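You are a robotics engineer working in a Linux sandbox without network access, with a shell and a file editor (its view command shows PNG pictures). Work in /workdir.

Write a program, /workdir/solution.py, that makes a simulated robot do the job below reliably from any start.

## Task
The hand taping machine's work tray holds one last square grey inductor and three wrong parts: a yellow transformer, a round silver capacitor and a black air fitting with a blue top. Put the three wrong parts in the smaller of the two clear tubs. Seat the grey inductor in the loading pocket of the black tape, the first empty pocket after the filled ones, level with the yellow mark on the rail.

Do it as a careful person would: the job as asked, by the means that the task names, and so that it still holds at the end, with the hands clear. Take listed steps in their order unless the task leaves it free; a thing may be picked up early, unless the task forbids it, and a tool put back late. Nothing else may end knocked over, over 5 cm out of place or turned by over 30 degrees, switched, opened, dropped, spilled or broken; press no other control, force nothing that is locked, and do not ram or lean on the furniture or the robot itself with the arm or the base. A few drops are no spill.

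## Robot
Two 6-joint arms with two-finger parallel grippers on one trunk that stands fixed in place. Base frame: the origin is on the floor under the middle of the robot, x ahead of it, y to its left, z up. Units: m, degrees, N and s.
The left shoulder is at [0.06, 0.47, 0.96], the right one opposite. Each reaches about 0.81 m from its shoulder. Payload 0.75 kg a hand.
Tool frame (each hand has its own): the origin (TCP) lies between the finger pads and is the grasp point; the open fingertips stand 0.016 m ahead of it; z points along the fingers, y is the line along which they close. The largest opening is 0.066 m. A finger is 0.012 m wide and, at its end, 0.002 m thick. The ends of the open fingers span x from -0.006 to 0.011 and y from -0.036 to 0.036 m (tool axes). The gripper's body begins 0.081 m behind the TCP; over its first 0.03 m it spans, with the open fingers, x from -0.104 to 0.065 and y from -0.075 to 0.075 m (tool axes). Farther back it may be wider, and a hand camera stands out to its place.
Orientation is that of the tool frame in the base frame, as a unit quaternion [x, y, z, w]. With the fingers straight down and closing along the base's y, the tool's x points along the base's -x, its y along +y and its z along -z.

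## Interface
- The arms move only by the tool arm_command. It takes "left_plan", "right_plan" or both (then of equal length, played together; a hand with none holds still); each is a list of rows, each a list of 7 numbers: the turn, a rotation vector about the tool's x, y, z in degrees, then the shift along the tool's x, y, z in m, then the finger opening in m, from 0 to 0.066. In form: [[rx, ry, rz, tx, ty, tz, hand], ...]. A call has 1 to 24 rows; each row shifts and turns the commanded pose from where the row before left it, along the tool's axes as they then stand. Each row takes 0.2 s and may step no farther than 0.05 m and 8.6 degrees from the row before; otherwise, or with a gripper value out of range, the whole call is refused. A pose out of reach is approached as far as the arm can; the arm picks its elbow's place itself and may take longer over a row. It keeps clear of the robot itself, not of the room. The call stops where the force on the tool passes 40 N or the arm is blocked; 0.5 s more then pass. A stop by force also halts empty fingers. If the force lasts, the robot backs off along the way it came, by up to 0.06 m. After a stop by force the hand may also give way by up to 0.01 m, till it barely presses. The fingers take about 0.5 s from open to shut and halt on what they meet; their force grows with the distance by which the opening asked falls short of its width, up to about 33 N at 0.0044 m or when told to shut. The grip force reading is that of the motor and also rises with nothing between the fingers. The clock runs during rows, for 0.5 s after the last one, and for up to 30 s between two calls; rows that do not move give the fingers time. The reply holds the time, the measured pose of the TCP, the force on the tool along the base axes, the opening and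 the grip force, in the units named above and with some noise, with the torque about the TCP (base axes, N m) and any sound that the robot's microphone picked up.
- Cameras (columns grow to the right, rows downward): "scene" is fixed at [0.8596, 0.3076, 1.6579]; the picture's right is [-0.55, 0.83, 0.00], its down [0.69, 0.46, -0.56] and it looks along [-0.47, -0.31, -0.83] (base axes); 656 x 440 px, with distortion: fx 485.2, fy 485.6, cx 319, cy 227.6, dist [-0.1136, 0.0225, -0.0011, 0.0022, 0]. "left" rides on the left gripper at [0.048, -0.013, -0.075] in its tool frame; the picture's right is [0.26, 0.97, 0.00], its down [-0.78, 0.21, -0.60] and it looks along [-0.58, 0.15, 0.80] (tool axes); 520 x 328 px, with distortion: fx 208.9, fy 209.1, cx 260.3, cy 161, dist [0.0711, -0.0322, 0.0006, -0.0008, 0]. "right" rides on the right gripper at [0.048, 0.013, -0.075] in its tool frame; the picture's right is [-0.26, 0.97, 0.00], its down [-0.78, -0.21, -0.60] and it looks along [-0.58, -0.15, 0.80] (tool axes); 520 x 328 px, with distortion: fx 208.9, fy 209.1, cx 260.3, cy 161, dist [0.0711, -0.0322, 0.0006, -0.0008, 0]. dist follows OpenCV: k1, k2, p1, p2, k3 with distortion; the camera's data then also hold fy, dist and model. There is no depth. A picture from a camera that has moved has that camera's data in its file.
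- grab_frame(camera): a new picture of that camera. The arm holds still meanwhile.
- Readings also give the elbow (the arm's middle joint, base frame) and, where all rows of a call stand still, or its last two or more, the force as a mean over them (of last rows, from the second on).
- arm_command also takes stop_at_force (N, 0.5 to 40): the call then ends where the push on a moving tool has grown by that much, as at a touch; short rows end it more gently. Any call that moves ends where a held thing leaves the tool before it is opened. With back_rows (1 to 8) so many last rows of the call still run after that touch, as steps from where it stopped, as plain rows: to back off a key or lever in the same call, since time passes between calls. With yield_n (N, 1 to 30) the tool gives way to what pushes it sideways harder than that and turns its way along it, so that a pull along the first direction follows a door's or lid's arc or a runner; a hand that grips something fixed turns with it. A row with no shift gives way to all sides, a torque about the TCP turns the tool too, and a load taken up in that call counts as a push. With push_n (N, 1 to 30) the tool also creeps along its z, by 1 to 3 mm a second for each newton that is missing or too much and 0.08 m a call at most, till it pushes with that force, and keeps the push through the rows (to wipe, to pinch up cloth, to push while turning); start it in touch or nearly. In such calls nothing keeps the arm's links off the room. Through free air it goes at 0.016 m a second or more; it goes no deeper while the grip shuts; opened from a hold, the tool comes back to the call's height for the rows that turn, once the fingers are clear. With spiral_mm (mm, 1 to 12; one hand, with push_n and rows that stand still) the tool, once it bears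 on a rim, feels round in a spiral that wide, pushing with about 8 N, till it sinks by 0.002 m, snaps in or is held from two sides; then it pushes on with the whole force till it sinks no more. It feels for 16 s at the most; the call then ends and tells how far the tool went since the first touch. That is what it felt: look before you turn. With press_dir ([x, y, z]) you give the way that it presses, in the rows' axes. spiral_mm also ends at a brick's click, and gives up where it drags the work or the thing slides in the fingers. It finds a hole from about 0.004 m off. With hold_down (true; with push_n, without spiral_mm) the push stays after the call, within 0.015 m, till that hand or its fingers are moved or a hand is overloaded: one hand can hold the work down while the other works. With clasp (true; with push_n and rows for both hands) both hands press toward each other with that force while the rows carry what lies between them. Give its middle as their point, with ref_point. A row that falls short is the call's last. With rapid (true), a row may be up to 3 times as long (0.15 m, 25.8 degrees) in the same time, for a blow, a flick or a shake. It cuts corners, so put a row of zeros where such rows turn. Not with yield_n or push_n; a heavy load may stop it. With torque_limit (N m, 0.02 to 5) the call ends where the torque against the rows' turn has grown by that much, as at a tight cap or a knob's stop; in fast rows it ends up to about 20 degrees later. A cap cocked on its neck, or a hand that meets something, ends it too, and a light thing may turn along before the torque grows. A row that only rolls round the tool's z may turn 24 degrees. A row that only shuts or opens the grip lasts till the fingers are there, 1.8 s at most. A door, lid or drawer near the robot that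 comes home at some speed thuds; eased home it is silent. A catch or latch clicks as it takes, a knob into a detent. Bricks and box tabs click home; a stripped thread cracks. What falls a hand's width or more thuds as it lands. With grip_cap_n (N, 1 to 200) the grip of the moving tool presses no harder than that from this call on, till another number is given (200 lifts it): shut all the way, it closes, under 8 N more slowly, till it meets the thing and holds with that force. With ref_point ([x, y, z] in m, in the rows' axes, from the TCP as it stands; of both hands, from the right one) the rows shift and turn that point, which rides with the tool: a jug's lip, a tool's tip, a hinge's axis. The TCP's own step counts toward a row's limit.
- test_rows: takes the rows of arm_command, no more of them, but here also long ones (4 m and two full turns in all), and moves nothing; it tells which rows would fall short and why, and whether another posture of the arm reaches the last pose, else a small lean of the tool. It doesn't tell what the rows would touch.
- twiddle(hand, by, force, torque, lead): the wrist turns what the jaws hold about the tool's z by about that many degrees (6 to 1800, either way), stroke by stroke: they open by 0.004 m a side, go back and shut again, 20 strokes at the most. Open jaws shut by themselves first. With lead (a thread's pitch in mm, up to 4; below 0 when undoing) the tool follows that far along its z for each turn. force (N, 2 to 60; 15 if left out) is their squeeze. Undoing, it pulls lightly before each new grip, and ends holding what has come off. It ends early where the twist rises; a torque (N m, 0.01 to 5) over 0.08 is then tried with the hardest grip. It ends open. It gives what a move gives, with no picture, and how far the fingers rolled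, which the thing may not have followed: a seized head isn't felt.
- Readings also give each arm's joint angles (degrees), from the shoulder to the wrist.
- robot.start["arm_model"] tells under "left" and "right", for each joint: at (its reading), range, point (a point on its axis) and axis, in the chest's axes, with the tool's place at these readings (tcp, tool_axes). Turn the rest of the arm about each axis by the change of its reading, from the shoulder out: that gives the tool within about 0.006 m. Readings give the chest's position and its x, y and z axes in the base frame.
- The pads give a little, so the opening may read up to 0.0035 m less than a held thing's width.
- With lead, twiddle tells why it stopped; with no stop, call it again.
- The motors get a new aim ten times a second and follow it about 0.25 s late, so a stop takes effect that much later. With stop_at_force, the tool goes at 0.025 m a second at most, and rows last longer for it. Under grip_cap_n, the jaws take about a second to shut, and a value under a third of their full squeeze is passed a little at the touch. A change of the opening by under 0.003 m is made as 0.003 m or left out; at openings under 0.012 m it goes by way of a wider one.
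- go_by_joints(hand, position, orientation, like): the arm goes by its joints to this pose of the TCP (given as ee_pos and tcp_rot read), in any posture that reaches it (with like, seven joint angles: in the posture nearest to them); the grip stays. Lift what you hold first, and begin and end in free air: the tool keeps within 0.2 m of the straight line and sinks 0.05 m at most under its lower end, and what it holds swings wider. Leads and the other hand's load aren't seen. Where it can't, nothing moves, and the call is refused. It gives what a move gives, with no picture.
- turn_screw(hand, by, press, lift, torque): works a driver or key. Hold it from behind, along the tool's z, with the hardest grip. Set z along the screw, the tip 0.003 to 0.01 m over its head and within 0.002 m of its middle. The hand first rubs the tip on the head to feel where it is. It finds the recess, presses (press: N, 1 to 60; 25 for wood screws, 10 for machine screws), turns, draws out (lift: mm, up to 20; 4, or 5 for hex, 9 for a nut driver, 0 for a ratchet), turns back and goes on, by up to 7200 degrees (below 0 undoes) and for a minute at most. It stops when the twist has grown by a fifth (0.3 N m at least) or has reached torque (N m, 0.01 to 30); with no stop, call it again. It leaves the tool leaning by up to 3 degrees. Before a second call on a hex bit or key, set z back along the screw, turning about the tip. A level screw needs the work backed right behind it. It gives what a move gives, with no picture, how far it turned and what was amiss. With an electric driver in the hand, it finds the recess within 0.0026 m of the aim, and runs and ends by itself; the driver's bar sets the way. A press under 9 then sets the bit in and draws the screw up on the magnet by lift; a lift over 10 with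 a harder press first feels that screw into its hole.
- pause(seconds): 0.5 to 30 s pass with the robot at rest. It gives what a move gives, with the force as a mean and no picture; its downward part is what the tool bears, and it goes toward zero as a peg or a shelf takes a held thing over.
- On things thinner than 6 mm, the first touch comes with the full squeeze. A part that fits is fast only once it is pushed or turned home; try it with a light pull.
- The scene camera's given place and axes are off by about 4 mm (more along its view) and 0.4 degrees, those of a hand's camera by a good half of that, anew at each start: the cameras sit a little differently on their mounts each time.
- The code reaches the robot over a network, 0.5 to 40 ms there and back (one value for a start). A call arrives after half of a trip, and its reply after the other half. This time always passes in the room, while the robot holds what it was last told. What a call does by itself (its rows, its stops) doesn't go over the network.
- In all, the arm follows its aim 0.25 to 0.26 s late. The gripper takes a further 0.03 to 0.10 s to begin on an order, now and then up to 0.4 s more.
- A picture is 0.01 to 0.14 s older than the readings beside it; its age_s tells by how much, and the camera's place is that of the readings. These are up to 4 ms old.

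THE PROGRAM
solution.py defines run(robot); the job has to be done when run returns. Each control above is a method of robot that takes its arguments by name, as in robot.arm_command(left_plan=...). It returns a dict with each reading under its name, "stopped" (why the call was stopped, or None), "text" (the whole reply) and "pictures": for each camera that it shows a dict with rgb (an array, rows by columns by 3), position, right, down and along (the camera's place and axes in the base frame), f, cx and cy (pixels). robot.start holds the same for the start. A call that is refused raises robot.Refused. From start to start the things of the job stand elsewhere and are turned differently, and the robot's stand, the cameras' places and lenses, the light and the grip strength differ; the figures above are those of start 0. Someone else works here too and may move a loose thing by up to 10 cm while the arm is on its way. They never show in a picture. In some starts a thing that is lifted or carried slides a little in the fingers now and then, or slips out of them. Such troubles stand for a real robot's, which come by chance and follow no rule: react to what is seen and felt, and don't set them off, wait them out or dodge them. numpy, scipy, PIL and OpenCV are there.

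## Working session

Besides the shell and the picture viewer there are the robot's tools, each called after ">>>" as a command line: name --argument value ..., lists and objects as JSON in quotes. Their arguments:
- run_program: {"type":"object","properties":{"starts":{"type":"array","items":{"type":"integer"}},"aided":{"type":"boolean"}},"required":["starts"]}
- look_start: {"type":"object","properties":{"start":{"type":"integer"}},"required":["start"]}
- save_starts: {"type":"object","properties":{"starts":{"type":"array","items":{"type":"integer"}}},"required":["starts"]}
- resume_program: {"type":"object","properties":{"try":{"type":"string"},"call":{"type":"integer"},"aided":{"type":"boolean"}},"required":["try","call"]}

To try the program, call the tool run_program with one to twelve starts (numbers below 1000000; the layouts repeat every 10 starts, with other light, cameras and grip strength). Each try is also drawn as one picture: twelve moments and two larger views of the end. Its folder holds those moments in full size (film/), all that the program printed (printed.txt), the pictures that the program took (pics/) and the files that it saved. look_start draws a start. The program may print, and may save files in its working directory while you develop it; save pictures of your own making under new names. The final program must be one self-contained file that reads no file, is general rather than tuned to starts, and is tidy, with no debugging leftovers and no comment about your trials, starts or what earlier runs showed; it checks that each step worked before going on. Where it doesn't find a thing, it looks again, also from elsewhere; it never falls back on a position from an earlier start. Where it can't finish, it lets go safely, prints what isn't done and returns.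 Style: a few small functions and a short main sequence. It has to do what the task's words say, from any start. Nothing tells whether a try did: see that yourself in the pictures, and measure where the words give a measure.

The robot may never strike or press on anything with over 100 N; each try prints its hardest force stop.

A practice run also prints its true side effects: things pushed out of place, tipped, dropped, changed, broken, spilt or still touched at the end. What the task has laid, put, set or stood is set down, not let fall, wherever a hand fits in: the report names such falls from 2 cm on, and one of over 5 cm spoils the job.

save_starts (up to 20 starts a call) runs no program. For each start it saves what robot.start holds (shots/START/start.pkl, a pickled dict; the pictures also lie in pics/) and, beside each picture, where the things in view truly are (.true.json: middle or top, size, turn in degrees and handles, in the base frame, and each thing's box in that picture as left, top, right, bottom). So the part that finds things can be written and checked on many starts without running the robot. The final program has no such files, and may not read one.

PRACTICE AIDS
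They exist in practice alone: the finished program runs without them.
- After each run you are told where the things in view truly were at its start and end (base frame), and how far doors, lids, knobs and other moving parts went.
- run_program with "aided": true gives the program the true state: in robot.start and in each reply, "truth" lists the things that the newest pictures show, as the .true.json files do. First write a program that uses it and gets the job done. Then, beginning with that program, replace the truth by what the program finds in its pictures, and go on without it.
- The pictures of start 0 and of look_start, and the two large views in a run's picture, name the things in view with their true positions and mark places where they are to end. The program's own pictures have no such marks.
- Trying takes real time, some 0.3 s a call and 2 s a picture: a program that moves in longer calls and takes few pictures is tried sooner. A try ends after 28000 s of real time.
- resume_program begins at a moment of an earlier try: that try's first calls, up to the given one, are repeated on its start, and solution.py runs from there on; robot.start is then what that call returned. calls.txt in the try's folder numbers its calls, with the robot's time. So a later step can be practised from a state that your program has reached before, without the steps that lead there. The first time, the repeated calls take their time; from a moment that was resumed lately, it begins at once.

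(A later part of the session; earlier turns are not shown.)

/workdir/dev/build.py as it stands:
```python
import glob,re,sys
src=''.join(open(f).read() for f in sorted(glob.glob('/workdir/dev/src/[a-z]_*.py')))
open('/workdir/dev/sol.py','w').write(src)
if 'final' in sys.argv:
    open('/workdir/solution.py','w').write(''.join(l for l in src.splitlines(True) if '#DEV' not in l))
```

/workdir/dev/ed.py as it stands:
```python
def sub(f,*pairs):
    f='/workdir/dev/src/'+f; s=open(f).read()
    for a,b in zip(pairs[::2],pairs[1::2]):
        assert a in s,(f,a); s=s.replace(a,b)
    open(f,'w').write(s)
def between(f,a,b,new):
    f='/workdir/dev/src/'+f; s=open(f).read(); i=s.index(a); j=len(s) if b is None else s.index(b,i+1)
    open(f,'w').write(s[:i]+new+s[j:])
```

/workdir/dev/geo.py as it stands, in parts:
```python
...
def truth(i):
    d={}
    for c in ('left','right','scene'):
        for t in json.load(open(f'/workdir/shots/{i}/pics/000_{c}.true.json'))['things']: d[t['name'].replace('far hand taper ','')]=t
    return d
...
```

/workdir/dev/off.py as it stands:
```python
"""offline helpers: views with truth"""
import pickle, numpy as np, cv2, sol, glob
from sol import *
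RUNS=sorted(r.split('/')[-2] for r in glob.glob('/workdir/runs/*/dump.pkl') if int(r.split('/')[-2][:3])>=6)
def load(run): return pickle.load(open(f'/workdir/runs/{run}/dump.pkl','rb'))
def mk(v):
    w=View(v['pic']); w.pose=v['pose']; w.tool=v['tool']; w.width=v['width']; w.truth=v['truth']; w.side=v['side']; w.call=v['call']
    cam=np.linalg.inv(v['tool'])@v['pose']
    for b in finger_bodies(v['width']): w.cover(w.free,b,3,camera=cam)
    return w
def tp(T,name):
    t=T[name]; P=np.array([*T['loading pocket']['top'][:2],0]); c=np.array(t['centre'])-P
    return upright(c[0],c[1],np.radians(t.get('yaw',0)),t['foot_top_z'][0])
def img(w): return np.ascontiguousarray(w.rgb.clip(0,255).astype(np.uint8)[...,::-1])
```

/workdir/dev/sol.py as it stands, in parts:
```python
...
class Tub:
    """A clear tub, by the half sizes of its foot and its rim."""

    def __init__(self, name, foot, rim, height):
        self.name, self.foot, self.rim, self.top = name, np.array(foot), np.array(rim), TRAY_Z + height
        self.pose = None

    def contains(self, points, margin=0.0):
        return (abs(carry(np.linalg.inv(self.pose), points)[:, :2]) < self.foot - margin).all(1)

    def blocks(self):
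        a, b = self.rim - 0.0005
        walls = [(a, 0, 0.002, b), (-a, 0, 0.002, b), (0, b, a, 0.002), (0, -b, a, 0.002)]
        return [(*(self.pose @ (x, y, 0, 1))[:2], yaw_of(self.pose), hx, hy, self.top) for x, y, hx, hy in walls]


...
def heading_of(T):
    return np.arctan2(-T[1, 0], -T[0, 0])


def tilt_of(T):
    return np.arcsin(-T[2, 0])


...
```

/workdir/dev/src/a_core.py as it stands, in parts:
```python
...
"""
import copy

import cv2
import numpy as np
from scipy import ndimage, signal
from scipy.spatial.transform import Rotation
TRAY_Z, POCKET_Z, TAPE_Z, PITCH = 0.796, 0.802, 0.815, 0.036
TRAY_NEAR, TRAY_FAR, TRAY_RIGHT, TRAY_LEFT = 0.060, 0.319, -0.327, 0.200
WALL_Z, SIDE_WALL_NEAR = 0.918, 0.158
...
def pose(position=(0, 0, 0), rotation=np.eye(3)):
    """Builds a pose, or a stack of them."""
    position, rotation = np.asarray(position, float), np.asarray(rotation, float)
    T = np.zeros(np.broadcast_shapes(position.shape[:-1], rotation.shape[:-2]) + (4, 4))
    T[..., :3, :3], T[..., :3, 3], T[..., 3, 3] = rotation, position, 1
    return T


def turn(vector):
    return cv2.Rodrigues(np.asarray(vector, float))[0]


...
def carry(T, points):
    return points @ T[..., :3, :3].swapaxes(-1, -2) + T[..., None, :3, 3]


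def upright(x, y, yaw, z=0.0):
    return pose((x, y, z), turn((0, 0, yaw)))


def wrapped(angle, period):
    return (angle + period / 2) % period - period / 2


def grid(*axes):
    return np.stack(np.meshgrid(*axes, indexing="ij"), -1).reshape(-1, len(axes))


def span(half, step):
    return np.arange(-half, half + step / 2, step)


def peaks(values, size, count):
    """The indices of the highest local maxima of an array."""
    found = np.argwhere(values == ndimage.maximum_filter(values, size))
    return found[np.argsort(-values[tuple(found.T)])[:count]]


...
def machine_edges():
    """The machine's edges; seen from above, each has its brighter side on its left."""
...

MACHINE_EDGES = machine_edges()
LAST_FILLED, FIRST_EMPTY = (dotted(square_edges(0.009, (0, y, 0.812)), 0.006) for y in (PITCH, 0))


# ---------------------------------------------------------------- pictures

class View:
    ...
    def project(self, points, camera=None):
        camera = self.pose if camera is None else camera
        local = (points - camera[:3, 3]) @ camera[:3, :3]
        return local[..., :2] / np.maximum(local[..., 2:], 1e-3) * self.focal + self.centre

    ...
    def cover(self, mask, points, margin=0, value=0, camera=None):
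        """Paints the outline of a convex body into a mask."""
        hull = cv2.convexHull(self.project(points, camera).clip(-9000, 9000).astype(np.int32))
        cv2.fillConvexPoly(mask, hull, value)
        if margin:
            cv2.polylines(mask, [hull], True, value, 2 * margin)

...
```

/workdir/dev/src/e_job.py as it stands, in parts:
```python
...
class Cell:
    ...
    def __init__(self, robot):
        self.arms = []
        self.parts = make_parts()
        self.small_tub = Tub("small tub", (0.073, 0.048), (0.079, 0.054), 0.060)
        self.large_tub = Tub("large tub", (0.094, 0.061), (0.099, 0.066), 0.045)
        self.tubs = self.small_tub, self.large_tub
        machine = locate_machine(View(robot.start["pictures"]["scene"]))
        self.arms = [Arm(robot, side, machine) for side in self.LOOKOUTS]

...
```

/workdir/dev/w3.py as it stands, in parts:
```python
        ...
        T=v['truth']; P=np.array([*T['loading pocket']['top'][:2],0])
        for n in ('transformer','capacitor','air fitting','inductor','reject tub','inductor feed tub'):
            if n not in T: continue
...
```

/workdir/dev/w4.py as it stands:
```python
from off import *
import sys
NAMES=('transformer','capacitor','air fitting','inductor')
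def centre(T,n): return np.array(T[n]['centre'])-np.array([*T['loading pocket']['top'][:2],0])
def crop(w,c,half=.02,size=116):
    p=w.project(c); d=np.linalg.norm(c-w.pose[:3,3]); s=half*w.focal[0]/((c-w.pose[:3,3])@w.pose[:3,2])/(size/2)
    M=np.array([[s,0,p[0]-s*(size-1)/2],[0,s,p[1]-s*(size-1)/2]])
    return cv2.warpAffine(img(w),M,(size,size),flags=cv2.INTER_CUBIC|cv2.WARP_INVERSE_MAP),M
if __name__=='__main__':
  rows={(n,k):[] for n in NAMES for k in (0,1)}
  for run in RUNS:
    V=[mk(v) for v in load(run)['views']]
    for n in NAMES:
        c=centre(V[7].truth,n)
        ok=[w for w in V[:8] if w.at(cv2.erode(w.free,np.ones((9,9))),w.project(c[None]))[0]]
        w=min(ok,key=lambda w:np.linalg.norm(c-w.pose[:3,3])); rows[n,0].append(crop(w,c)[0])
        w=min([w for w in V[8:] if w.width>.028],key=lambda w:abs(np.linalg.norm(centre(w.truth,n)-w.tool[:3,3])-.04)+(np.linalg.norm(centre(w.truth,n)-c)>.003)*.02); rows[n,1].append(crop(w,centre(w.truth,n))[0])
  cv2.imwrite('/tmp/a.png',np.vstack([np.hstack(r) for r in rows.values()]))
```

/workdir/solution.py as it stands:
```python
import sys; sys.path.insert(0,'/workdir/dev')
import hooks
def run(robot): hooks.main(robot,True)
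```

View /tmp/a.png

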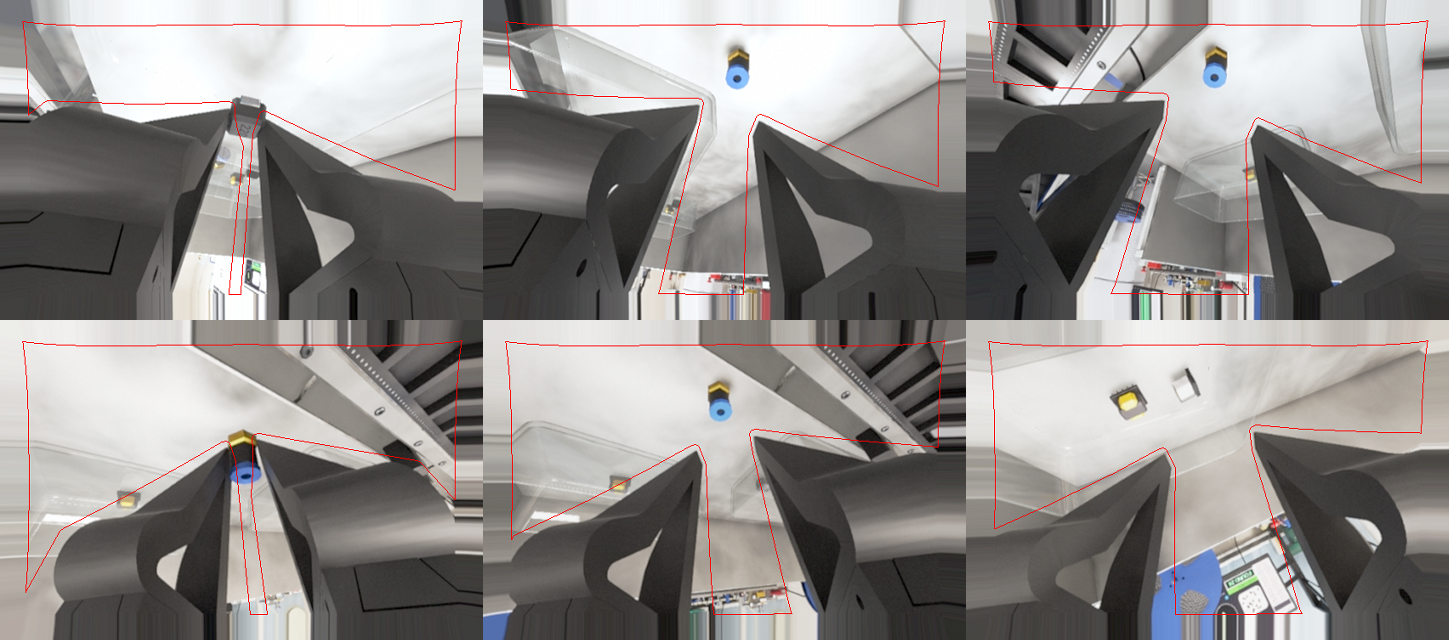

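```bash
cd /workdir/dev && cat > src/c_things.py <<'E'


# ---------------------------------------------------------------- things

TRAY_XS, TRAY_YS = np.arange(0.05, 0.33, 0.001), np.arange(-0.335, 0.26, 0.001)


def plan_view(view, xs, ys, z):
    """The pixel at which a view shows each cell of a level grid."""
    return view.project(grid(xs, ys, [z])).reshape(len(xs), len(ys), 2).astype(np.float32)


def sample(image, pixels):
    return cv2.remap(image, pixels, None, cv2.INTER_LINEAR)


class Patch:
    """A piece of the tray laid out level from a view: how each cell's colour differs from the bare tray's."""

    def __init__(self, view, xs, ys, z):
        self.eye, self.z, self.cell = view.pose[:3, 3], z, xs[1] - xs[0]
        tray = np.zeros_like(view.free)
        view.cover(tray, grid((TRAY_NEAR + 0.002, TRAY_FAR - 0.002), (TRAY_RIGHT + 0.002, TRAY_YS[-1]), [TRAY_Z]), value=1)
        pixels = plan_view(view, xs, ys, z)
        rgb, self.mask = sample(view.rgb, pixels), sample(tray & view.free, pixels).astype(np.float32)
        bare, window = self.mask, (round(0.05 / self.cell),) * 2
        for _ in range(3):
            ground = cv2.blur(rgb * bare[..., None], window) / (cv2.blur(bare, window)[..., None] + 1e-4)
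            ratio = (rgb + 1) / (ground + 1)
            bare = self.mask * (ratio.min(2) > 0.85)
        self.contrast = (ratio.clip(0, 1.2) - 1) * self.mask[..., None]
        ray = self.eye - (xs.mean(), ys.mean(), z)
        self.weight, self.pixel = ray[2] / (ray @ ray), np.linalg.norm(ray) / view.focal[0]


def octagon(a, b, corner):
    half = np.array([(a, corner - b), (a, b - corner), (a - corner, b), (corner - a, b)])
    return np.vstack([half, -half])


def disc(radius):
    return octagon(radius, radius, 0.586 * radius)


def prism(outline, low, high, side, top=None):
    """The faces of an upright prism given in mm, each with its colour as a share of the tray's."""
    foot, head = (np.c_[outline, np.full(len(outline), z)] / 1000 for z in (low, high))
    sides = [(np.array([foot[k - 1], foot[k], head[k], head[k - 1]]), side) for k in range(len(outline))]
    return [(head, top or side), (foot[::-1], side), *sides]


class Part:
    """A small part. Its pose has its origin under its middle; its rest tells which side is down."""
    RESTS = [turn(np.radians(v)).round() for v in ((0, 0, 0), (90, 0, 0), (0, 90, 0), (180, 0, 0))]
    HALF = 0.032

    def __init__(self, name, size, square, faces):
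        self.name, self.own_size, self.own_square = name, np.array(size) / 1000, square
        self.faces = np.array([np.resize(face, (8, 3)) for face, _ in faces]) - (0, 0, self.own_size[2] / 2)
        self.normals = np.cross(self.faces[:, 2] - self.faces[:, 0], self.faces[:, 3] - self.faces[:, 1])
        self.counts = [len(face) for face, _ in faces]
        self.colours = [np.broadcast_to(np.subtract(colour, 1), 3).tolist() for _, colour in faces]
        self.pose, self.rest = None, 0

    @property
    def size(self):
        return abs(self.RESTS[self.rest] @ self.own_size)

    @property
    def square(self):
        return self.own_square or self.rest in (1, 2)

    def corners(self):
        return grid((-0.5, 0.5), (-0.5, 0.5), (0, 1)) * self.size

    def block(self):
        return *self.pose[:2, 3], yaw_of(self.pose), *self.size[:2] / 2, self.pose[2, 3] + self.size[2]

    def render(self, T, patch):
        """The contrast that the part would make in a patch, with its middle at a pose."""
        side = 2 * round(self.HALF / patch.cell) + 1
        eye = (patch.eye - T[:3, 3]) @ T[:3, :3]
        rays = carry(T, self.faces) - patch.eye
        level = (patch.eye + rays * (patch.z - patch.eye[2]) / rays[..., 2:] - T[:3, 3])[..., 1::-1]
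        cells = np.rint(16 * (level / patch.cell + side // 2)).astype(np.int32)
        facing = ((eye - self.faces[:, 0]) * self.normals).sum(1) > 0
        image = np.zeros((side, side, 3), np.float32)
        for k in np.argsort(-np.linalg.norm(rays.mean(1), axis=1)):
            if facing[k]:
                cv2.fillConvexPoly(image, cells[k, :self.counts[k]], self.colours[k], shift=4)
        return cv2.GaussianBlur(image, (0, 0), 0.8 * patch.pixel / patch.cell)

    def fit(self, patches, spot, attitudes):
        """The attitude (rest, yaw) and the place near a spot at which the part best explains the patches."""
        best = Sighting(-np.inf, 0, 0, None, 0)
        for rest, yaw in attitudes:
            height = abs(self.RESTS[rest] @ self.own_size)[2]
            T = upright(*spot[:2], yaw, spot[2] + height / 2) @ pose(rotation=self.RESTS[rest])
            gain = shown = 0
            wholes = []
            for patch in patches:
                image = self.render(T, patch)
                energy = np.square(image).sum(2)
                due = patch.weight * cv2.matchTemplate(patch.mask, energy, cv2.TM_CCORR)
                gain = gain + 2 * patch.weight * cv2.matchTemplate(patch.contrast, image, cv2.TM_CCORR) - due
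                shown = shown + due
                wholes.append(patch.weight * energy.sum())
            cell = np.unravel_index(gain.argmax(), gain.shape)
            x, y = spot[:2] + (np.array(cell) - len(gain) // 2) * patches[0].cell
            sighting = Sighting(gain[cell] * (1.0 if rest else 1.06), gain[cell] / (shown[cell] + 1e-6),
                                shown[cell] / np.mean(wholes), upright(x, y, yaw, spot[2]), rest)
            best = max(best, sighting, key=lambda s: s.gain)
        return best

    def roughly(self, patches, spot):
        turns = 12, 24 if not self.own_square else 12, 12 * self.own_square, 4
        return self.fit(patches, spot, [(rest, k * np.pi / 12) for rest, count in enumerate(turns) for k in range(count)])

    def exactly(self, views, sighting):
        spot, yaws = sighting.pose[:3, 3], yaw_of(sighting.pose) + np.radians(span(12, 2))
        return self.fit(patches_at(views, spot, 0.004, 0.0005), spot, [(sighting.rest, yaw) for yaw in yaws])


Sighting = collections.namedtuple("Sighting", "gain likeness views pose rest")


def patches_at(views, spot, reach, cell):
    """Patches around a spot from the few views that show it best."""
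    offsets = cell * np.arange(-round((Part.HALF + reach) / cell), round((Part.HALF + reach) / cell) + 1)
    patches = [Patch(view, spot[0] + offsets, spot[1] + offsets, spot[2] + 0.008) for view in views]
    middle = np.ix_(*[abs(offsets) < 0.015] * 2)
    return sorted(patches, key=lambda patch: -patch.weight * patch.mask[middle].mean() ** 2)[:3]


def spots_of_note(views):
    """Where the views agree that something lies on the tray."""
    patches = [Patch(view, TRAY_XS, TRAY_YS, TRAY_Z + 0.008) for view in views]
    strength = sum(np.linalg.norm(patch.contrast, axis=2).clip(0.2, 1) - 0.2 for patch in patches)
    strength = cv2.GaussianBlur(strength / (sum(patch.mask for patch in patches) + 0.5), (0, 0), 5)
    return np.array([(TRAY_XS[i], TRAY_YS[j]) for i, j in peaks(strength, 21, 9) if strength[i, j] > 0.04])


def make_parts():
    black, yellow, gold, blue = 0.2, (0.95, 0.72, 0.17), (0.8, 0.6, 0.2), (0.3, 0.55, 0.95)
    core = [face for x in (-7.5, 7.5) for face in prism(octagon(2, 3.5, 0.1) + (x, 0), 3, 13, black)]
    return [Part("transformer", (22, 18, 15), True,
                 prism(octagon(11, 8.5, 0.1), 0, 3, black) + prism(octagon(5.5, 8.5, 1.5), 4.5, 13, yellow, (1.1, 1, 0.4))
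                 + core + prism(octagon(9.5, 3.5, 0.1), 13, 15, black, 0.45)),
            Part("capacitor", (17, 17, 17), False,
                 prism(octagon(8.3, 8.3, 1), 0, 3, black) + prism(disc(7.6), 3, 7, 0.55) + prism(disc(7.6), 7, 17, 0.75, 1.05)),
            Part("air fitting", (18, 18, 22), False,
                 prism(disc(5), 0, 3, 0.5) + prism(disc(8.3), 3, 7, gold) + prism(disc(7), 7, 18, 0.12)
                 + prism(disc(8), 18, 22, blue) + prism(disc(2.6), 22, 22.2, 0.12)),
            Part("inductor", (18, 18, 14), True, prism(octagon(9, 9, 2.5), 0, 14, 0.33, 0.55))]


def faint_lines(view):
    """The direction and clearness of the faint edges in a view, apart from the tray's own."""
    down, right = np.gradient(cv2.GaussianBlur(np.log(view.rgb.mean(2).clip(0) + 25), (0, 0), 0.8))
    mask, steepness = cv2.erode(view.free, np.ones((3, 3))), np.hypot(down, right) + 1e-9
    for edge in TRAY_EDGES:
        view.cover(mask, np.array(edge), 4)
    return np.dstack([right, down]) * (np.tanh(steepness / 0.012) / steepness * mask * (steepness < 0.12))[..., None]


def line_map(views, z):
    """The faint edges that the views agree on at a height, each as the square of its complex normal."""
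    total = 0
    for view in views:
        pixels = plan_view(view, TRAY_XS, TRAY_YS, z)
        slopes = sample(faint_lines(view).astype(np.float32), pixels)
        across, along = ((slopes * step).sum(2) for step in np.gradient(pixels, axis=(0, 1)))
        total = total + np.exp(2j * np.arctan2(along, across)) * np.linalg.norm(slopes, axis=2)
    return ndimage.gaussian_filter(total, 1.7) - ndimage.gaussian_filter(total, 10)


class Tub:
    """A clear tub, by the half sizes of its foot and its rim."""

    def __init__(self, name, foot, rim, height):
        self.name, self.foot, self.rim, self.top = name, np.array(foot), np.array(rim), TRAY_Z + height
        self.pose = None

    def contains(self, points, margin=0.0):
        return (abs(carry(np.linalg.inv(self.pose), points)[:, :2]) < self.foot - margin).all(1)

    def blocks(self):
        a, b = self.rim - 0.0015
        walls = [(a, 0, 0.002, b), (-a, 0, 0.002, b), (0, b, a, 0.002), (0, -b, a, 0.002)]
        return [(*(self.pose @ (x, y, 0, 1))[:2], yaw_of(self.pose), hx, hy, self.top) for x, y, hx, hy in walls]

    def support(self, maps, places):
        """How well line maps of foot and rim show the tub at places (x, y, yaw)."""
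        middle = places[:, :1] - TRAY_XS[0] + 1j * (places[:, 1:2] - TRAY_YS[0])
        spin, total = np.exp(1j * places[:, 2:]), 0
        for lines, (a, b) in zip(maps, (self.foot, self.rim)):
            for offset, way, half in ((a, 1j, b), (-a, 1j, b), (1j * b, 1, a), (-1j * b, 1, a)):
                cells = 1000 * (middle + spin * (offset + way * span(half - 0.012, 0.008))) + 0.5 + 0.5j
                found = lines[cells.real.astype(int).clip(0, len(TRAY_XS) - 1), cells.imag.astype(int).clip(0, len(TRAY_YS) - 1)]
                total = total + np.sqrt((-(found / (spin * way) ** 2).real.sum(1)).clip(0))
        return total

    def sight(self, views):
        """The best pose for the tub in the views, and a function that rates any pose."""
        maps = [line_map(views, z) for z in (TRAY_Z + 0.004, self.top)]
        axes = TRAY_XS[55:-55:3], TRAY_YS[55:-55:3], np.radians(np.arange(0, 180, 3))
        support = np.concatenate([self.support(maps, grid([x], *axes[1:])) for x in axes[0]])
        near = grid(span(0.003, 0.001), span(0.003, 0.001), np.radians(span(2.5, 0.5)))
        places = np.vstack([near + [axis[k] for axis, k in zip(axes, peak)]
                            for peak in peaks(support.reshape([len(axis) for axis in axes]), 5, 12)])
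        support = self.support(maps, places)
        self.debug = places, support  #DEV
        return upright(*places[support.argmax()]), lambda T: self.support(maps, np.array([[*T[:2, 3], yaw_of(T)]]))[0]


def make_tubs():
    return Tub("small tub", (0.074, 0.050), (0.080, 0.0555), 0.0605), Tub("large tub", (0.095, 0.062), (0.100, 0.067), 0.046)


def yaw_of(T):
    return np.arctan2(T[1, 0], T[0, 0])
E
python3 - <<'E'
from ed import *
sub('a_core.py','import copy\n','import collections\nimport copy\n','from scipy import ndimage, signal','from scipy import ndimage',
'MACHINE_EDGES = machine_edges()\n','''MACHINE_EDGES = machine_edges()
TRAY_EDGES = [(a, b) for a, b in itertools.combinations(
    grid((TRAY_NEAR, TRAY_FAR), (TRAY_RIGHT, TRAY_LEFT), (TRAY_Z, WALL_Z)), 2)
    if (a != b).sum() == 1 and (b[2] == TRAY_Z or a[0] == TRAY_FAR)]
''','import copy\n','import copy\nimport itertools\n')
sub('e_job.py','''        self.small_tub = Tub("small tub", (0.073, 0.048), (0.079, 0.054), 0.060)
        self.large_tub = Tub("large tub", (0.094, 0.061), (0.099, 0.066), 0.045)
        self.tubs = self.small_tub, self.large_tub
''','''        self.tubs = self.small_tub, self.large_tub = make_tubs()
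''')
E
python3 build.py; cat > w6.py <<'E'
from off import *
import time,sys
for run in (sys.argv[1:] or RUNS):
    D=load(run); V=[mk(v) for v in D['views'][:8]]; out=[]
    for tub,n in zip(make_tubs(),('reject tub','inductor feed tub')):
        t=time.time(); b,rate=tub.sight(V); T=tp(V[-1].truth,n); P,S=tub.debug
        far=(np.linalg.norm(P[:,:2]-b[:2,3],axis=1)>.008)|(abs(wrapped(P[:,2]-yaw_of(b),np.pi))>.1)
        out.append('%5.1f %5.1f %5.1f  s%4.1f/%4.1f'%(*((b-T)[:2,3]*1e3),np.degrees(wrapped(yaw_of(b)-yaw_of(T),np.pi)),S.max(),S[far].max()))
    print(run,' | '.join(out),'%.1fs'%(time.time()-t))
E
python3 w6.py
cat > w7.py <<'E'
from off import *
from w4 import centre
import time,sys
for run in (sys.argv[1:] or RUNS):
    D=load(run); V=[mk(v) for v in D['views'][:8]]; T=V[-1].truth; parts=make_parts(); t=time.time(); out=[]
    tubs=make_tubs(); tubs[0].pose=tp(T,'reject tub'); tubs[1].pose=tp(T,'inductor feed tub')
    for s in spots_of_note(V):
        s=np.r_[s,TRAY_Z]; s[2]+=.004*any(u.contains(s[None])[0] for u in tubs)
        pa=patches_at(V,s,.012,.001); F=[p.roughly(pa,s) for p in parts]; k=np.argmax([f.gain for f in F]); f=F[k]; second=sorted(f.gain for f in F)[-2]/f.gain
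        e=parts[k].exactly(V,f); tr=tp(T,parts[k].name); d=(e.pose-tr)[:2,3]*1e3
        if abs(d).max()<10: out.append('%s r%d L%.2f n%.1f 2nd%.2f d(%.1f,%.1f,%.0f)'%(parts[k].name[:3],e.rest,e.likeness,e.views,second,*d,np.degrees(wrapped(yaw_of(e.pose)-yaw_of(tr),np.pi/2))))
        else: out.append('[%s %.2f n%.1f @%.2f,%.2f]'%(parts[k].name[:3],e.likeness,e.views,*s[:2]))
    print(run[-7:],' | '.join(out),'%.0fs'%(time.time()-t))
E
python3 w7.py
```

```text
006_start5   0.0   0.0   0.0  s35.0/23.4 |   1.0   1.0  -0.5  s35.9/25.2 1.9s
007_start1   0.0   0.0   0.0  s37.0/30.7 |   1.0   1.0  -0.5  s40.5/34.6 1.6s
007_start5   0.0   0.0   0.0  s33.8/23.3 |   1.0   1.0  -0.5  s35.8/24.7 1.7s
007_start8   0.0  -1.0   0.5  s39.5/29.8 |   1.0   1.0   0.0  s40.6/29.3 1.6s
008_start10   0.0   0.0  -0.5  s37.7/26.7 |   1.0   2.0  -0.5  s31.1/23.4 1.5s
008_start12   1.0  -1.0   0.0  s37.2/29.9 |   0.0   1.0   1.5  s29.8/23.9 1.5s
008_start13   0.0   0.0  -0.5  s42.0/29.1 |   1.0   0.0   0.0  s36.6/25.3 1.7s
008_start14   0.0   0.0   0.0  s40.1/26.4 |   2.0   0.0  -0.5  s32.6/26.1 1.6s
008_start16   0.0   0.0   0.0  s40.4/26.8 |   2.0   1.0   0.0  s40.8/27.9 1.6s
008_start17   1.0   0.0  -1.0  s36.6/23.0 |   2.0   0.0  -0.5  s37.6/25.7 1.5s
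008_start19   0.0   0.0   0.5  s31.7/23.2 |   1.0   1.0   0.0  s38.1/26.2 1.7s
008_start21   0.0   0.0  -0.5  s37.4/30.7 |   2.0   1.0   0.0  s40.4/34.2 1.5s
_start5 air r0 L0.75 n3.0 2nd0.80 d(2.5,1.5,29) | tra r0 L0.76 n3.0 2nd0.88 d(0.5,0.0,1) | ind r0 L0.68 n3.0 2nd0.76 d(1.0,0.0,0) | [cap 0.79 n1.6 @0.06,0.01] | cap r0 L1.10 n2.1 2nd-0.02 d(0.5,-1.0,-5) | [cap 0.31 n3.0 @0.07,0.08] | [ind 0.64 n0.4 @0.30,0.25] | [cap 0.19 n2.9 @0.08,0.24] | [cap 0.22 n3.0 @0.25,-0.31] 10s
_start1 air r0 L0.77 n3.0 2nd0.78 d(2.5,1.5,19) | ind r0 L0.72 n3.0 2nd0.77 d(0.5,-0.5,1) | tra r0 L0.76 n3.0 2nd0.81 d(1.0,0.0,0) | [tra 0.92 n0.9 @0.06,0.01] | cap r0 L1.14 n1.2 2nd-0.04 d(1.5,-0.5,5) | [cap 0.37 n2.3 @0.29,-0.22] | [ind 0.95 n0.5 @0.30,0.25] | [cap 0.84 n0.2 @0.30,0.08] | [cap 0.07 n3.0 @0.10,0.05] 10s
_start5 air r0 L0.76 n3.0 2nd0.80 d(2.5,1.0,-41) | tra r0 L0.75 n3.0 2nd0.87 d(0.5,0.0,3) | ind r0 L0.68 n3.0 2nd0.75 d(1.0,0.0,0) | [cap 0.79 n1.6 @0.06,0.01] | cap r0 L1.09 n2.1 2nd-0.07 d(0.5,-0.5,-1) | [cap 0.31 n3.0 @0.07,0.08] | [ind 0.75 n0.4 @0.30,0.25] | [cap 0.16 n2.9 @0.08,0.24] | [cap 0.27 n2.9 @0.25,-0.31] 10s
_start8 air r0 L0.81 n3.0 2nd0.80 d(2.5,2.0,2) | ind r0 L0.73 n3.0 2nd0.80 d(1.0,0.5,1) | tra r0 L0.72 n3.0 2nd0.89 d(1.0,-0.5,-1) | [tra 0.89 n0.8 @0.06,0.01] | cap r0 L1.24 n1.1 2nd0.03 d(0.5,-1.0,-1) | [cap 0.21 n0.8 @0.07,0.24] | [cap 0.88 n0.2 @0.30,0.08] | [cap -0.01 n3.0 @0.10,0.11] | [cap 1.10 n0.2 @0.30,0.24] 10s
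start10 air r0 L0.85 n3.0 2nd0.84 d(2.5,1.5,-8) | [ind 1.21 n1.6 @0.06,0.01] | ind r0 L0.80 n3.0 2nd0.74 d(1.0,1.5,-2) | tra r0 L0.70 n2.5 2nd0.91 d(1.5,0.0,-2) | cap r0 L1.16 n1.8 2nd0.61 d(1.0,-0.5,1) | [ind 0.77 n0.5 @0.30,0.25] | [ind 0.84 n0.6 @0.30,0.21] | [ind 0.85 n0.6 @0.30,0.23] | [cap 0.60 n1.2 @0.30,0.09] 10s
start12 air r0 L0.81 n3.0 2nd0.86 d(2.0,1.5,-3) | ind r0 L0.76 n3.0 2nd0.78 d(0.5,0.0,-6) | cap r0 L1.24 n2.9 2nd0.65 d(1.5,0.0,9) | [tra 1.03 n0.6 @0.06,0.01] | [ind 0.73 n1.1 @0.10,-0.26] | [ind 0.49 n0.8 @0.30,0.09] | [cap 0.21 n1.5 @0.30,-0.20] | [ind 0.46 n0.8 @0.06,0.08] | [ind 0.83 n0.3 @0.30,0.24] 10s
start13 air r0 L0.78 n3.0 2nd0.81 d(2.0,2.0,-26) | ind r0 L0.74 n3.0 2nd0.77 d(1.0,-0.5,2) | tra r0 L0.66 n2.3 2nd0.94 d(1.0,0.0,-2) | [tra 0.87 n1.1 @0.06,0.01] | cap r0 L1.04 n3.0 2nd-0.01 d(1.5,-0.5,-1) | [ind 0.62 n0.7 @0.30,0.24] | [air 0.80 n0.6 @0.30,0.23] | [cap 0.92 n0.3 @0.30,0.08] | [cap -0.08 n3.0 @0.11,-0.01] 10s
start14 air r0 L0.88 n3.0 2nd0.80 d(2.5,1.0,25) | ind r0 L0.76 n3.0 2nd0.73 d(1.0,0.0,-2) | [ind 1.15 n1.4 @0.06,0.01] | tra r0 L0.71 n3.0 2nd0.90 d(1.0,0.5,-3) | cap r0 L1.13 n2.5 2nd-0.07 d(1.5,0.5,-3) | [ind 1.06 n0.4 @0.30,0.25] | [cap 0.66 n1.9 @0.30,0.21] | [ind 0.83 n0.6 @0.30,0.22] | [cap 0.22 n3.0 @0.07,-0.05] 10s
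start16 air r0 L0.91 n3.0 2nd0.88 d(2.5,1.5,20) | tra r0 L0.77 n3.0 2nd0.90 d(1.5,-0.5,4) | ind r0 L0.75 n3.0 2nd0.79 d(1.0,-0.5,-1) | [tra 0.87 n1.1 @0.06,0.01] | cap r0 L1.04 n3.0 2nd-0.08 d(1.5,0.0,-2) | [air 0.46 n1.0 @0.30,0.25] | [ind 0.36 n0.5 @0.30,0.21] | [cap 0.97 n0.3 @0.30,0.08] | [cap 0.18 n2.9 @0.09,0.24] 10s
start17 air r0 L0.88 n3.0 2nd0.86 d(2.5,1.0,-38) | tra r0 L0.53 n3.0 2nd0.92 d(1.0,-0.5,0) | ind r0 L0.60 n3.0 2nd0.84 d(1.0,-0.5,-4) | [cap 0.76 n2.3 @0.06,0.01] | [ind 0.85 n0.6 @0.30,0.25] | cap r0 L0.98 n1.6 2nd0.27 d(1.5,-1.0,-7) | [cap 0.12 n3.0 @0.07,0.08] | [ind 0.68 n0.9 @0.30,0.22] | [ind 0.68 n0.9 @0.30,0.21] 10s
start19 air r0 L0.83 n2.7 2nd0.82 d(2.0,2.5,33) | ind r0 L0.92 n3.0 2nd0.75 d(1.0,-0.5,2) | [tra 0.96 n1.0 @0.06,0.01] | tra r0 L0.89 n1.6 2nd0.89 d(1.0,-0.5,1) | cap r0 L1.31 n3.0 2nd0.35 d(1.5,-0.5,-3) | [ind 0.75 n1.0 @0.30,0.21] | [ind 0.43 n0.9 @0.30,0.08] | [ind 0.77 n0.9 @0.30,0.24] | [cap 0.19 n3.0 @0.11,-0.01] 10s
start21 air r0 L0.92 n3.0 2nd0.82 d(2.5,1.5,22) | ind r0 L0.86 n3.0 2nd0.75 d(0.5,0.0,2) | tra r0 L0.76 n3.0 2nd0.86 d(1.0,1.0,0) | [tra 0.91 n1.0 @0.06,0.01] | [ind 0.90 n0.4 @0.30,0.25] | [cap 0.36 n2.2 @0.30,-0.22] | [cap 0.94 n0.3 @0.30,0.08] | cap r0 L0.92 n1.3 2nd-0.16 d(1.5,0.0,3) | [cap 0.50 n2.0 @0.08,0.24] 10s
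```

```bash
cd /workdir/dev && python3 - <<'E'
from off import *
rows=[]
for run in ('008_start12','008_start14'):
    V=[mk(v) for v in load(run)['views'][:8]]
    P=[Patch(v,TRAY_XS,TRAY_YS,TRAY_Z+.008) for v in V]
    n=sum(p.mask for p in P); m=sum(p.contrast for p in P)/(n[...,None]+1e-3)+1
    rows.append(np.hstack([m[...,::-1]*200,cv2.applyColorMap((n*32).clip(0,255).astype(np.uint8),cv2.COLORMAP_JET)]))
w=V[3]; xs=np.arange(0.0,.28+.05,.001)[50:]; 
rows.append(np.hstack([sample(v.rgb,plan_view(v,TRAY_XS,TRAY_YS+.06,TRAY_Z))[...,::-1] for v in (V[0],V[2])]))
cv2.imwrite('/tmp/a.png',np.vstack(rows).clip(0,255).astype(np.uint8))
import geo
for i in range(10):
    T=geo.truth(i); print(i,[(n[:3],(tp(T,n)[:2,3]*1e3).round().astype(int).tolist()) for n in ('transformer','capacitor','air fitting','inductor')],T['inductor']['yaw'])
E
```

```text
0 [('tra', [105, -195]), ('cap', [72, -263]), ('air', [200, 129]), ('ind', [152, -59])] -84.0
1 [('tra', [111, -131]), ('cap', [83, -260]), ('air', [192, 166]), ('ind', [189, -38])] -84.0
2 [('tra', [104, -258]), ('cap', [72, -215]), ('air', [165, 137]), ('ind', [152, -59])] -84.0
3 [('tra', [90, -241]), ('cap', [132, -221]), ('air', [80, 182]), ('ind', [189, -17])] -84.0
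4 [('tra', [78, -147]), ('cap', [78, -208]), ('air', [192, 193]), ('ind', [152, -58])] -84.0
5 [('tra', [129, -188]), ('cap', [131, -298]), ('air', [149, 141]), ('ind', [159, -58])] -84.0
6 [('tra', [151, -236]), ('cap', [100, -183]), ('air', [172, 185]), ('ind', [189, -24])] -84.0
7 [('tra', [126, -164]), ('cap', [77, -239]), ('air', [186, 131]), ('ind', [160, -58])] -84.0
8 [('tra', [97, -138]), ('cap', [140, -243]), ('air', [178, 164]), ('ind', [189, -26])] -84.0
9 [('tra', [81, -219]), ('cap', [75, -97]), ('air', [68, 181]), ('ind', [189, -16])] -84.0
```

View /tmp/a.png

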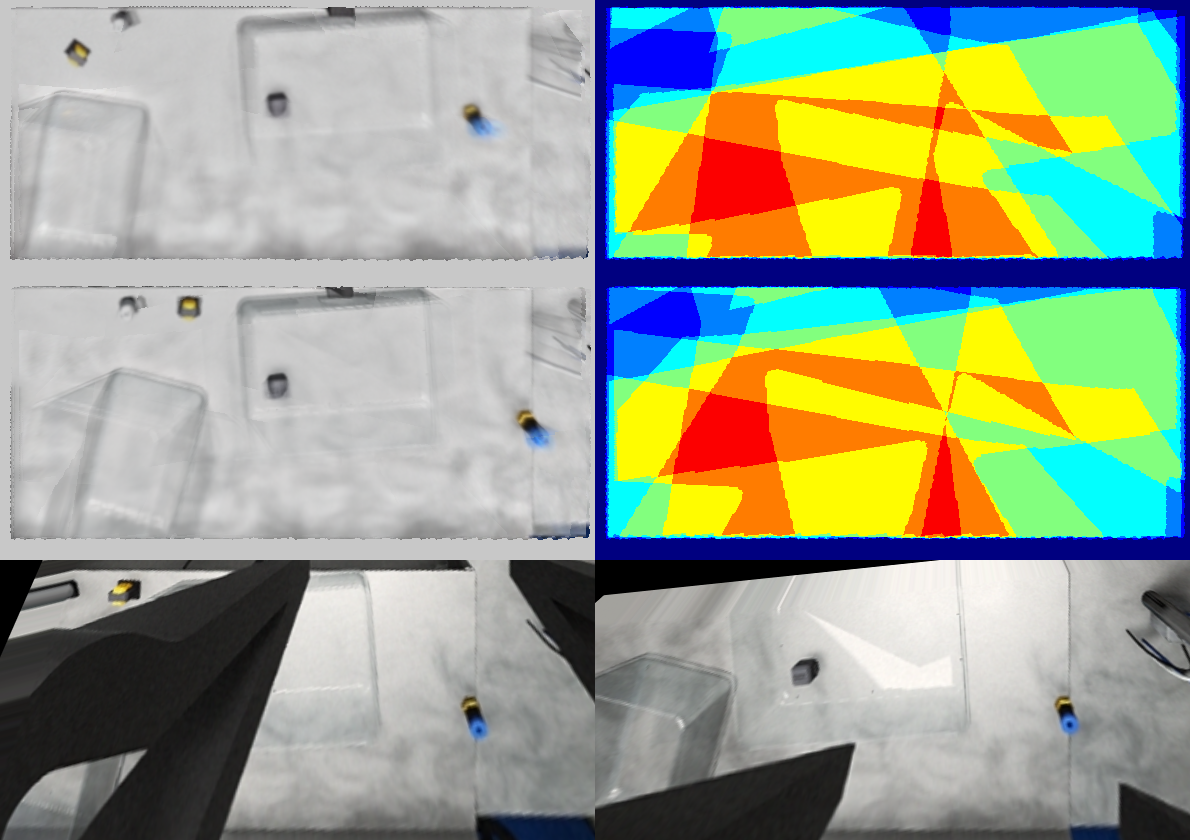

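```bash
cd /workdir/dev && python3 - <<'E'
from ed import *
sub('c_things.py','''        view.cover(tray, grid((TRAY_NEAR + 0.002, TRAY_FAR - 0.002), (TRAY_RIGHT + 0.002, TRAY_YS[-1]), [TRAY_Z]), value=1)
''','''        view.cover(tray, BARE_TRAY, value=1)
        view.cover(tray, SENSOR, 3)
''','''np.arange(-0.335, 0.26, 0.001)
''','''np.arange(-0.335, 0.24, 0.001)
BARE_TRAY = grid((TRAY_NEAR + 0.002, TRAY_FAR - 0.008), (TRAY_RIGHT + 0.003, TRAY_LEFT + 0.04), [TRAY_Z])
SENSOR = grid((0.037, 0.057), (-0.013, 0.013), (0.81, 0.829))
VIVID = 2.2 * np.eye(3, dtype=np.float32) - 0.4
''','self.contrast = (ratio.clip(0, 1.2) - 1) * self.mask[..., None]','self.contrast = (ratio.clip(0, 1.2) - 1) @ VIVID * self.mask[..., None]',
'[np.broadcast_to(np.subtract(colour, 1), 3).tolist() for','[((colour - np.ones(3)) @ VIVID).tolist() for')
E
python3 build.py; cat > w8.py <<'E'
from off import *
from w4 import centre,NAMES
import time,sys,collections
R=collections.defaultdict(list); rng=np.random.default_rng(0)
def floor(T,s):
    tubs=make_tubs(); tubs[0].pose=tp(T,'reject tub'); tubs[1].pose=tp(T,'inductor feed tub')
    return np.r_[s[:2],TRAY_Z+.004*any(u.contains(np.r_[s[:2],0][None])[0] for u in tubs)]
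for run in (sys.argv[1:] or RUNS[1:]):
    for v in load(run)['views'][8:]:
        T=v['truth']; n=min(NAMES,key=lambda n:np.linalg.norm(centre(T,n)-v['tool'][:3,3])); c=centre(T,n); d=np.linalg.norm(c-v['tool'][:3,3])
        if d>.1 or v['width']<.028 or c[0]<.05: continue
        w=mk(v); part=make_parts()[NAMES.index(n)]
        for m in NAMES:
            if m!=n: w.cover(w.free,centre(T,m)+grid((-.01,.01),(-.01,.01),(-.008,.008)),2)
        s=floor(T,c+rng.uniform(-.004,.004,3)); f=part.roughly(patches_at([w],s,.012,.001),s); e=part.exactly([w],f); dd=(e.pose[:3,3]-c)[:2]*1e3
        h=heading_of(v['tool']); al=dd@(np.cos(h),np.sin(h)); ac=dd@(-np.sin(h),np.cos(h)); dy=np.degrees(wrapped(yaw_of(e.pose)-np.radians(T[n]['yaw']),np.pi/2))
        lying=T[n]['tilt']>30
        if lying or e.rest or e.likeness<.55 or abs(dd).max()>3.5 or e.views<.5: print(run,v['call'],n,'d%.3f'%d,'t%.0f'%np.degrees(tilt_of(v['tool'])),'truetilt',T[n]['tilt'],'rest',e.rest,'L%.2f n%.2f'%(e.likeness,e.views),dd.round(1),round(dy))
        if not lying and e.views>.5: R[n,int(d>.028)+int(d>.055)].append((al,ac,dy*part.own_square,e.likeness,e.views))
np.set_printoptions(precision=2,suppress=True)
for k in sorted(R): a=np.array(R[k]); print(k,len(a),'mean',a.mean(0),'sd',a.std(0),'minL %.2f'%a[:,3].min())
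E
python3 w8.py
```

```text
007_start1 20 transformer d0.088 t47 truetilt 0 rest 0 L0.83 n0.02 [0.1 0.7] 2
007_start1 40 capacitor d0.088 t30 truetilt 0 rest 0 L0.96 n0.42 [ 0.4 -0.2] -3
007_start1 58 capacitor d0.094 t33 truetilt 92 rest 1 L0.50 n0.65 [-7.5 10.9] 8
007_start1 64 air fitting d0.037 t33 truetilt 0 rest 0 L1.08 n1.00 [ 5.3 -0. ] -32
007_start1 66 air fitting d0.012 t33 truetilt 0 rest 0 L1.05 n1.00 [12.5 -0.4] -19
007_start1 81 capacitor d0.083 t42 truetilt 92 rest 0 L0.51 n0.00 [17.8 -9.3] 14
007_start1 83 inductor d0.094 t44 truetilt 0 rest 0 L1.04 n0.08 [-0.1  0.6] -2
007_start5 38 capacitor d0.089 t38 truetilt 0 rest 0 L0.87 n0.09 [-1.1 -1.2] -12
007_start5 55 capacitor d0.077 t39 truetilt 0 rest 0 L1.00 n0.42 [-1.9 -5. ] 26
007_start5 65 air fitting d0.011 t29 truetilt 0 rest 0 L0.98 n1.00 [ 5.4 -5.5] 26
007_start5 87 air fitting d0.013 t26 truetilt 0 rest 0 L1.06 n1.00 [6.  0.4] -13
007_start8 21 transformer d0.086 t36 truetilt 0 rest 0 L1.14 n0.21 [-0.1 -6.6] 1
007_start8 23 transformer d0.042 t37 truetilt 0 rest 0 L0.83 n0.98 [ 0.3 -6. ] 1
007_start8 25 transformer d0.016 t36 truetilt 0 rest 0 L0.83 n1.00 [ 0.3 -6.1] -4
007_start8 40 capacitor d0.094 t44 truetilt 0 rest 0 L3.74 n0.01 [14.1  2.6] -11
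007_start8 56 capacitor d0.084 t46 truetilt 0 rest 0 L1.25 n0.14 [-1.5  0.1] 10
007_start8 63 air fitting d0.037 t23 truetilt 0 rest 0 L0.97 n1.00 [ 2.3 -3.8] 15
007_start8 67 air fitting d0.012 t23 truetilt 0 rest 0 L0.96 n1.00 [ 4.5 -4.5] -15
007_start8 87 air fitting d0.037 t43 truetilt 0 rest 0 L1.01 n1.00 [ 4.8 -2.2] -6
007_start8 91 air fitting d0.009 t43 truetilt 0 rest 0 L1.12 n1.00 [12.8 -3.7] -29
007_start8 104 air fitting d0.079 t46 truetilt 96 rest 1 L0.89 n0.64 [-0.9 -0.2] 24
007_start8 113 inductor d0.015 t50 truetilt 0 rest 0 L1.03 n1.00 [-1.9  5.5] 13
008_start10 46 capacitor d0.092 t37 truetilt 0 rest 0 L0.08 n0.02 [-0.8  0.4] 14
008_start10 74 air fitting d0.012 t19 truetilt 0 rest 0 L0.99 n1.00 [ 1.1 -4.4] 40
008_start10 101 air fitting d0.012 t20 truetilt 0 rest 0 L0.98 n1.00 [4.1 3. ] 19
008_start12 61 air fitting d0.068 t25 truetilt 0 rest 0 L0.91 n1.00 [ 1.7 -4.2] -19
008_start12 63 air fitting d0.035 t26 truetilt 0 rest 0 L0.97 n1.00 [ 3.2 -5.9] 18
008_start12 67 air fitting d0.012 t27 truetilt 0 rest 0 L0.96 n1.00 [ 5.5 -7.8] -26
008_start12 89 air fitting d0.036 t33 truetilt 0 rest 0 L0.98 n1.00 [4.6 1.4] -16
008_start12 91 air fitting d0.012 t33 truetilt 0 rest 0 L1.03 n1.00 [11.9  2.3] -1
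008_start13 45 transformer d0.036 t41 truetilt 0 rest 0 L0.13 n1.00 [ 1.5 -1. ] 2
008_start13 52 capacitor d0.039 t20 truetilt 0 rest 1 L0.47 n1.00 [14.3 -6.5] 23
008_start13 56 capacitor d0.016 t20 truetilt 0 rest 1 L0.72 n1.00 [  7.3 -14.6] 25
008_start13 104 air fitting d0.037 t20 truetilt 0 rest 0 L1.06 n1.00 [3.  3.6] -11
008_start13 106 air fitting d0.011 t20 truetilt 0 rest 0 L1.02 n1.00 [3.7 4.3] -15
008_start14 20 transformer d0.085 t26 truetilt 0 rest 2 L0.00 n-0.00 [ 16.6 -15.3] -32
008_start14 74 air fitting d0.012 t26 truetilt 0 rest 0 L1.03 n1.00 [4.  0.7] 3
008_start16 61 air fitting d0.071 t5 truetilt 0 rest 0 L0.89 n1.00 [ 1.3 -3.9] 35
008_start16 63 air fitting d0.034 t7 truetilt 0 rest 0 L1.01 n1.00 [ 2.2 -3.7] 15
008_start16 65 air fitting d0.012 t6 truetilt 0 rest 0 L1.01 n1.00 [ 3.5 -4.9] 44
008_start16 88 air fitting d0.011 t23 truetilt 0 rest 0 L1.00 n1.00 [4.4 2. ] -22
008_start16 102 air fitting d0.093 t26 truetilt 96 rest 1 L0.72 n0.78 [-2.5 -1.5] -22
008_start17 22 transformer d0.040 t33 truetilt 0 rest 0 L0.55 n1.00 [ 0.3 -0.4] -1
008_start17 37 transformer d0.074 t32 truetilt 0 rest 0 L0.48 n1.00 [ 0.7 -0.8] 0
008_start17 39 capacitor d0.093 t31 truetilt 0 rest 0 L1.34 n0.23 [ 0.9 -0.1] -5
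008_start17 59 capacitor d0.087 t32 truetilt 92 rest 1 L0.35 n1.00 [-3.5 -2. ] 1
008_start17 67 air fitting d0.011 t20 truetilt 0 rest 0 L0.99 n1.00 [ 1.8 -3.9] 26
008_start17 92 air fitting d0.011 t23 truetilt 0 rest 0 L0.97 n1.00 [3.6 2.1] -4
008_start19 40 capacitor d0.092 t31 truetilt 0 rest 1 L0.77 n0.08 [-10.8  -1.2] 27
008_start19 66 air fitting d0.036 t20 truetilt 0 rest 0 L1.17 n1.00 [3.7 2.9] 17
008_start19 68 air fitting d0.012 t20 truetilt 0 rest 0 L1.13 n1.00 [5.  3.6] -33
008_start19 90 air fitting d0.012 t23 truetilt 0 rest 0 L1.04 n1.00 [4.4 1.3] 10
008_start19 104 air fitting d0.097 t23 truetilt 96 rest 1 L0.87 n1.00 [-1.6 -0.7] -4
008_start21 20 transformer d0.088 t36 truetilt 0 rest 0 L0.47 n0.58 [1.3 0.7] 0
008_start21 24 transformer d0.017 t36 truetilt 0 rest 0 L0.95 n1.00 [4.  1.1] 2
008_start21 38 transformer d0.098 t40 truetilt 0 rest 0 L0.55 n0.98 [ 0.5 -0.2] 0
008_start21 40 capacitor d0.092 t41 truetilt 0 rest 0 L0.57 n0.01 [8.3 4.5] -24
008_start21 57 capacitor d0.087 t49 truetilt 92 rest 1 L0.91 n0.93 [-0.   0.4] -2
008_start21 65 air fitting d0.011 t27 truetilt 0 rest 0 L1.01 n1.00 [ 3.9 -4.4] -16
008_start21 85 inductor d0.014 t29 truetilt 0 rest 1 L1.08 n1.00 [-2.8  6. ] -2
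('air fitting', 0) 20 mean [ 6.33 -0.2   0.    1.02  1.  ] sd [2.9  1.61 0.   0.05 0.  ] minL 0.96
('air fitting', 1) 20 mean [ 3.62 -0.31  0.    1.01  1.  ] sd [1.31 1.1  0.   0.07 0.  ] minL 0.89
('air fitting', 2) 33 mean [ 2.36 -0.23  0.    0.92  0.98] sd [1.06 0.97 0.   0.08 0.08] minL 0.74
('capacitor', 0) 12 mean [-0.27 -0.32  0.    1.15  1.  ] sd [4.94 0.93 0.   0.34 0.  ] minL 0.70
('capacitor', 1) 12 mean [-0.35 -1.15  0.    0.99  1.  ] sd [3.49 2.98 0.   0.29 0.  ] minL 0.47
('capacitor', 2) 13 mean [ 0.23 -0.36  0.    1.06  0.97] sd [0.8  0.56 0.   0.23 0.08] minL 0.82
('inductor', 0) 11 mean [-1.18  0.03  4.36  1.23  1.  ] sd [2.9  0.53 4.12 0.12 0.  ] minL 1.03
('inductor', 1) 11 mean [-0.45  0.09  3.55  1.15  1.  ] sd [1.23 0.33 1.92 0.11 0.  ] minL 0.99
('inductor', 2) 10 mean [ 0.23 -0.1   2.4   1.17  0.96] sd [1.32 0.36 0.8  0.13 0.07] minL 0.94
('transformer', 0) 11 mean [ 0.92 -0.73 -0.82  0.91  1.  ] sd [2.37 0.94 1.95 0.1  0.01] minL 0.67
('transformer', 1) 14 mean [ 0.47 -0.57 -0.29  0.8   1.  ] sd [1.82 0.92 1.48 0.21 0.  ] minL 0.13
('transformer', 2) 24 mean [ 0.4  -0.38 -0.5   0.79  0.94] sd [0.76 0.63 2.02 0.17 0.1 ] minL 0.47
```

```bash
cd /workdir/dev && cat > w9.py <<'E'
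from off import *
from w4 import centre,NAMES,crop
import sys
def floor(T,s):
    tubs=make_tubs(); tubs[0].pose=tp(T,'reject tub'); tubs[1].pose=tp(T,'inductor feed tub')
    return np.r_[s[:2],TRAY_Z+.004*any(u.contains(np.r_[s[:2],0][None])[0] for u in tubs)]
def wire(w,part,T,rest,im,M,col):
    h=abs(part.RESTS[rest]@part.own_size)[2]; T=T@pose((0,0,h/2),part.RESTS[rest]); eye=(w.pose[:3,3]-T[:3,3])@T[:3,:3]
    for f,n,k in zip(part.faces,part.normals,part.counts):
        if (eye-f[0])@n>0:
            p=(w.project(carry(T,f[:k]))-M[:,2])/M[0,0]; cv2.polylines(im,[(p*16).astype(np.int32)],True,col,1,cv2.LINE_AA,4)
if __name__=='__main__':
  a,b=[],[]
  for s in sys.argv[1:]:
    run,call,k=s.split(':'); v=[v for v in load(run)['views'] if v['call']==int(call)][0]; w=mk(v); n=NAMES[int(k)]; c=centre(w.truth,n); part=make_parts()[int(k)]
    im,M=crop(w,c,.024,170); a.append(im.copy()); s=floor(w.truth,c); e=part.exactly([w],part.roughly(patches_at([w],s,.012,.001),s))
    wire(w,part,e.pose,e.rest,im,M,(0,255,0)); b.append(im)
  R=[]
  for k in range(0,len(a),8): R+=[np.hstack((r[k:k+8]+[r[0]*0]*8)[:8]) for r in (a,b)]
  cv2.imwrite('/tmp/a.png',np.vstack(R))
E
python3 w9.py 008_start17:22:0 008_start21:20:0 008_start13:45:0 008_start17:37:0 008_start17:59:1 007_start1:58:1 008_start13:52:1 008_start21:85:3 008_start12:63:2 008_start12:67:2 008_start12:89:2 008_start12:91:2 008_start16:63:2 008_start16:65:2 007_start8:104:2 008_start19:104:2
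```

```text
(no output)
```

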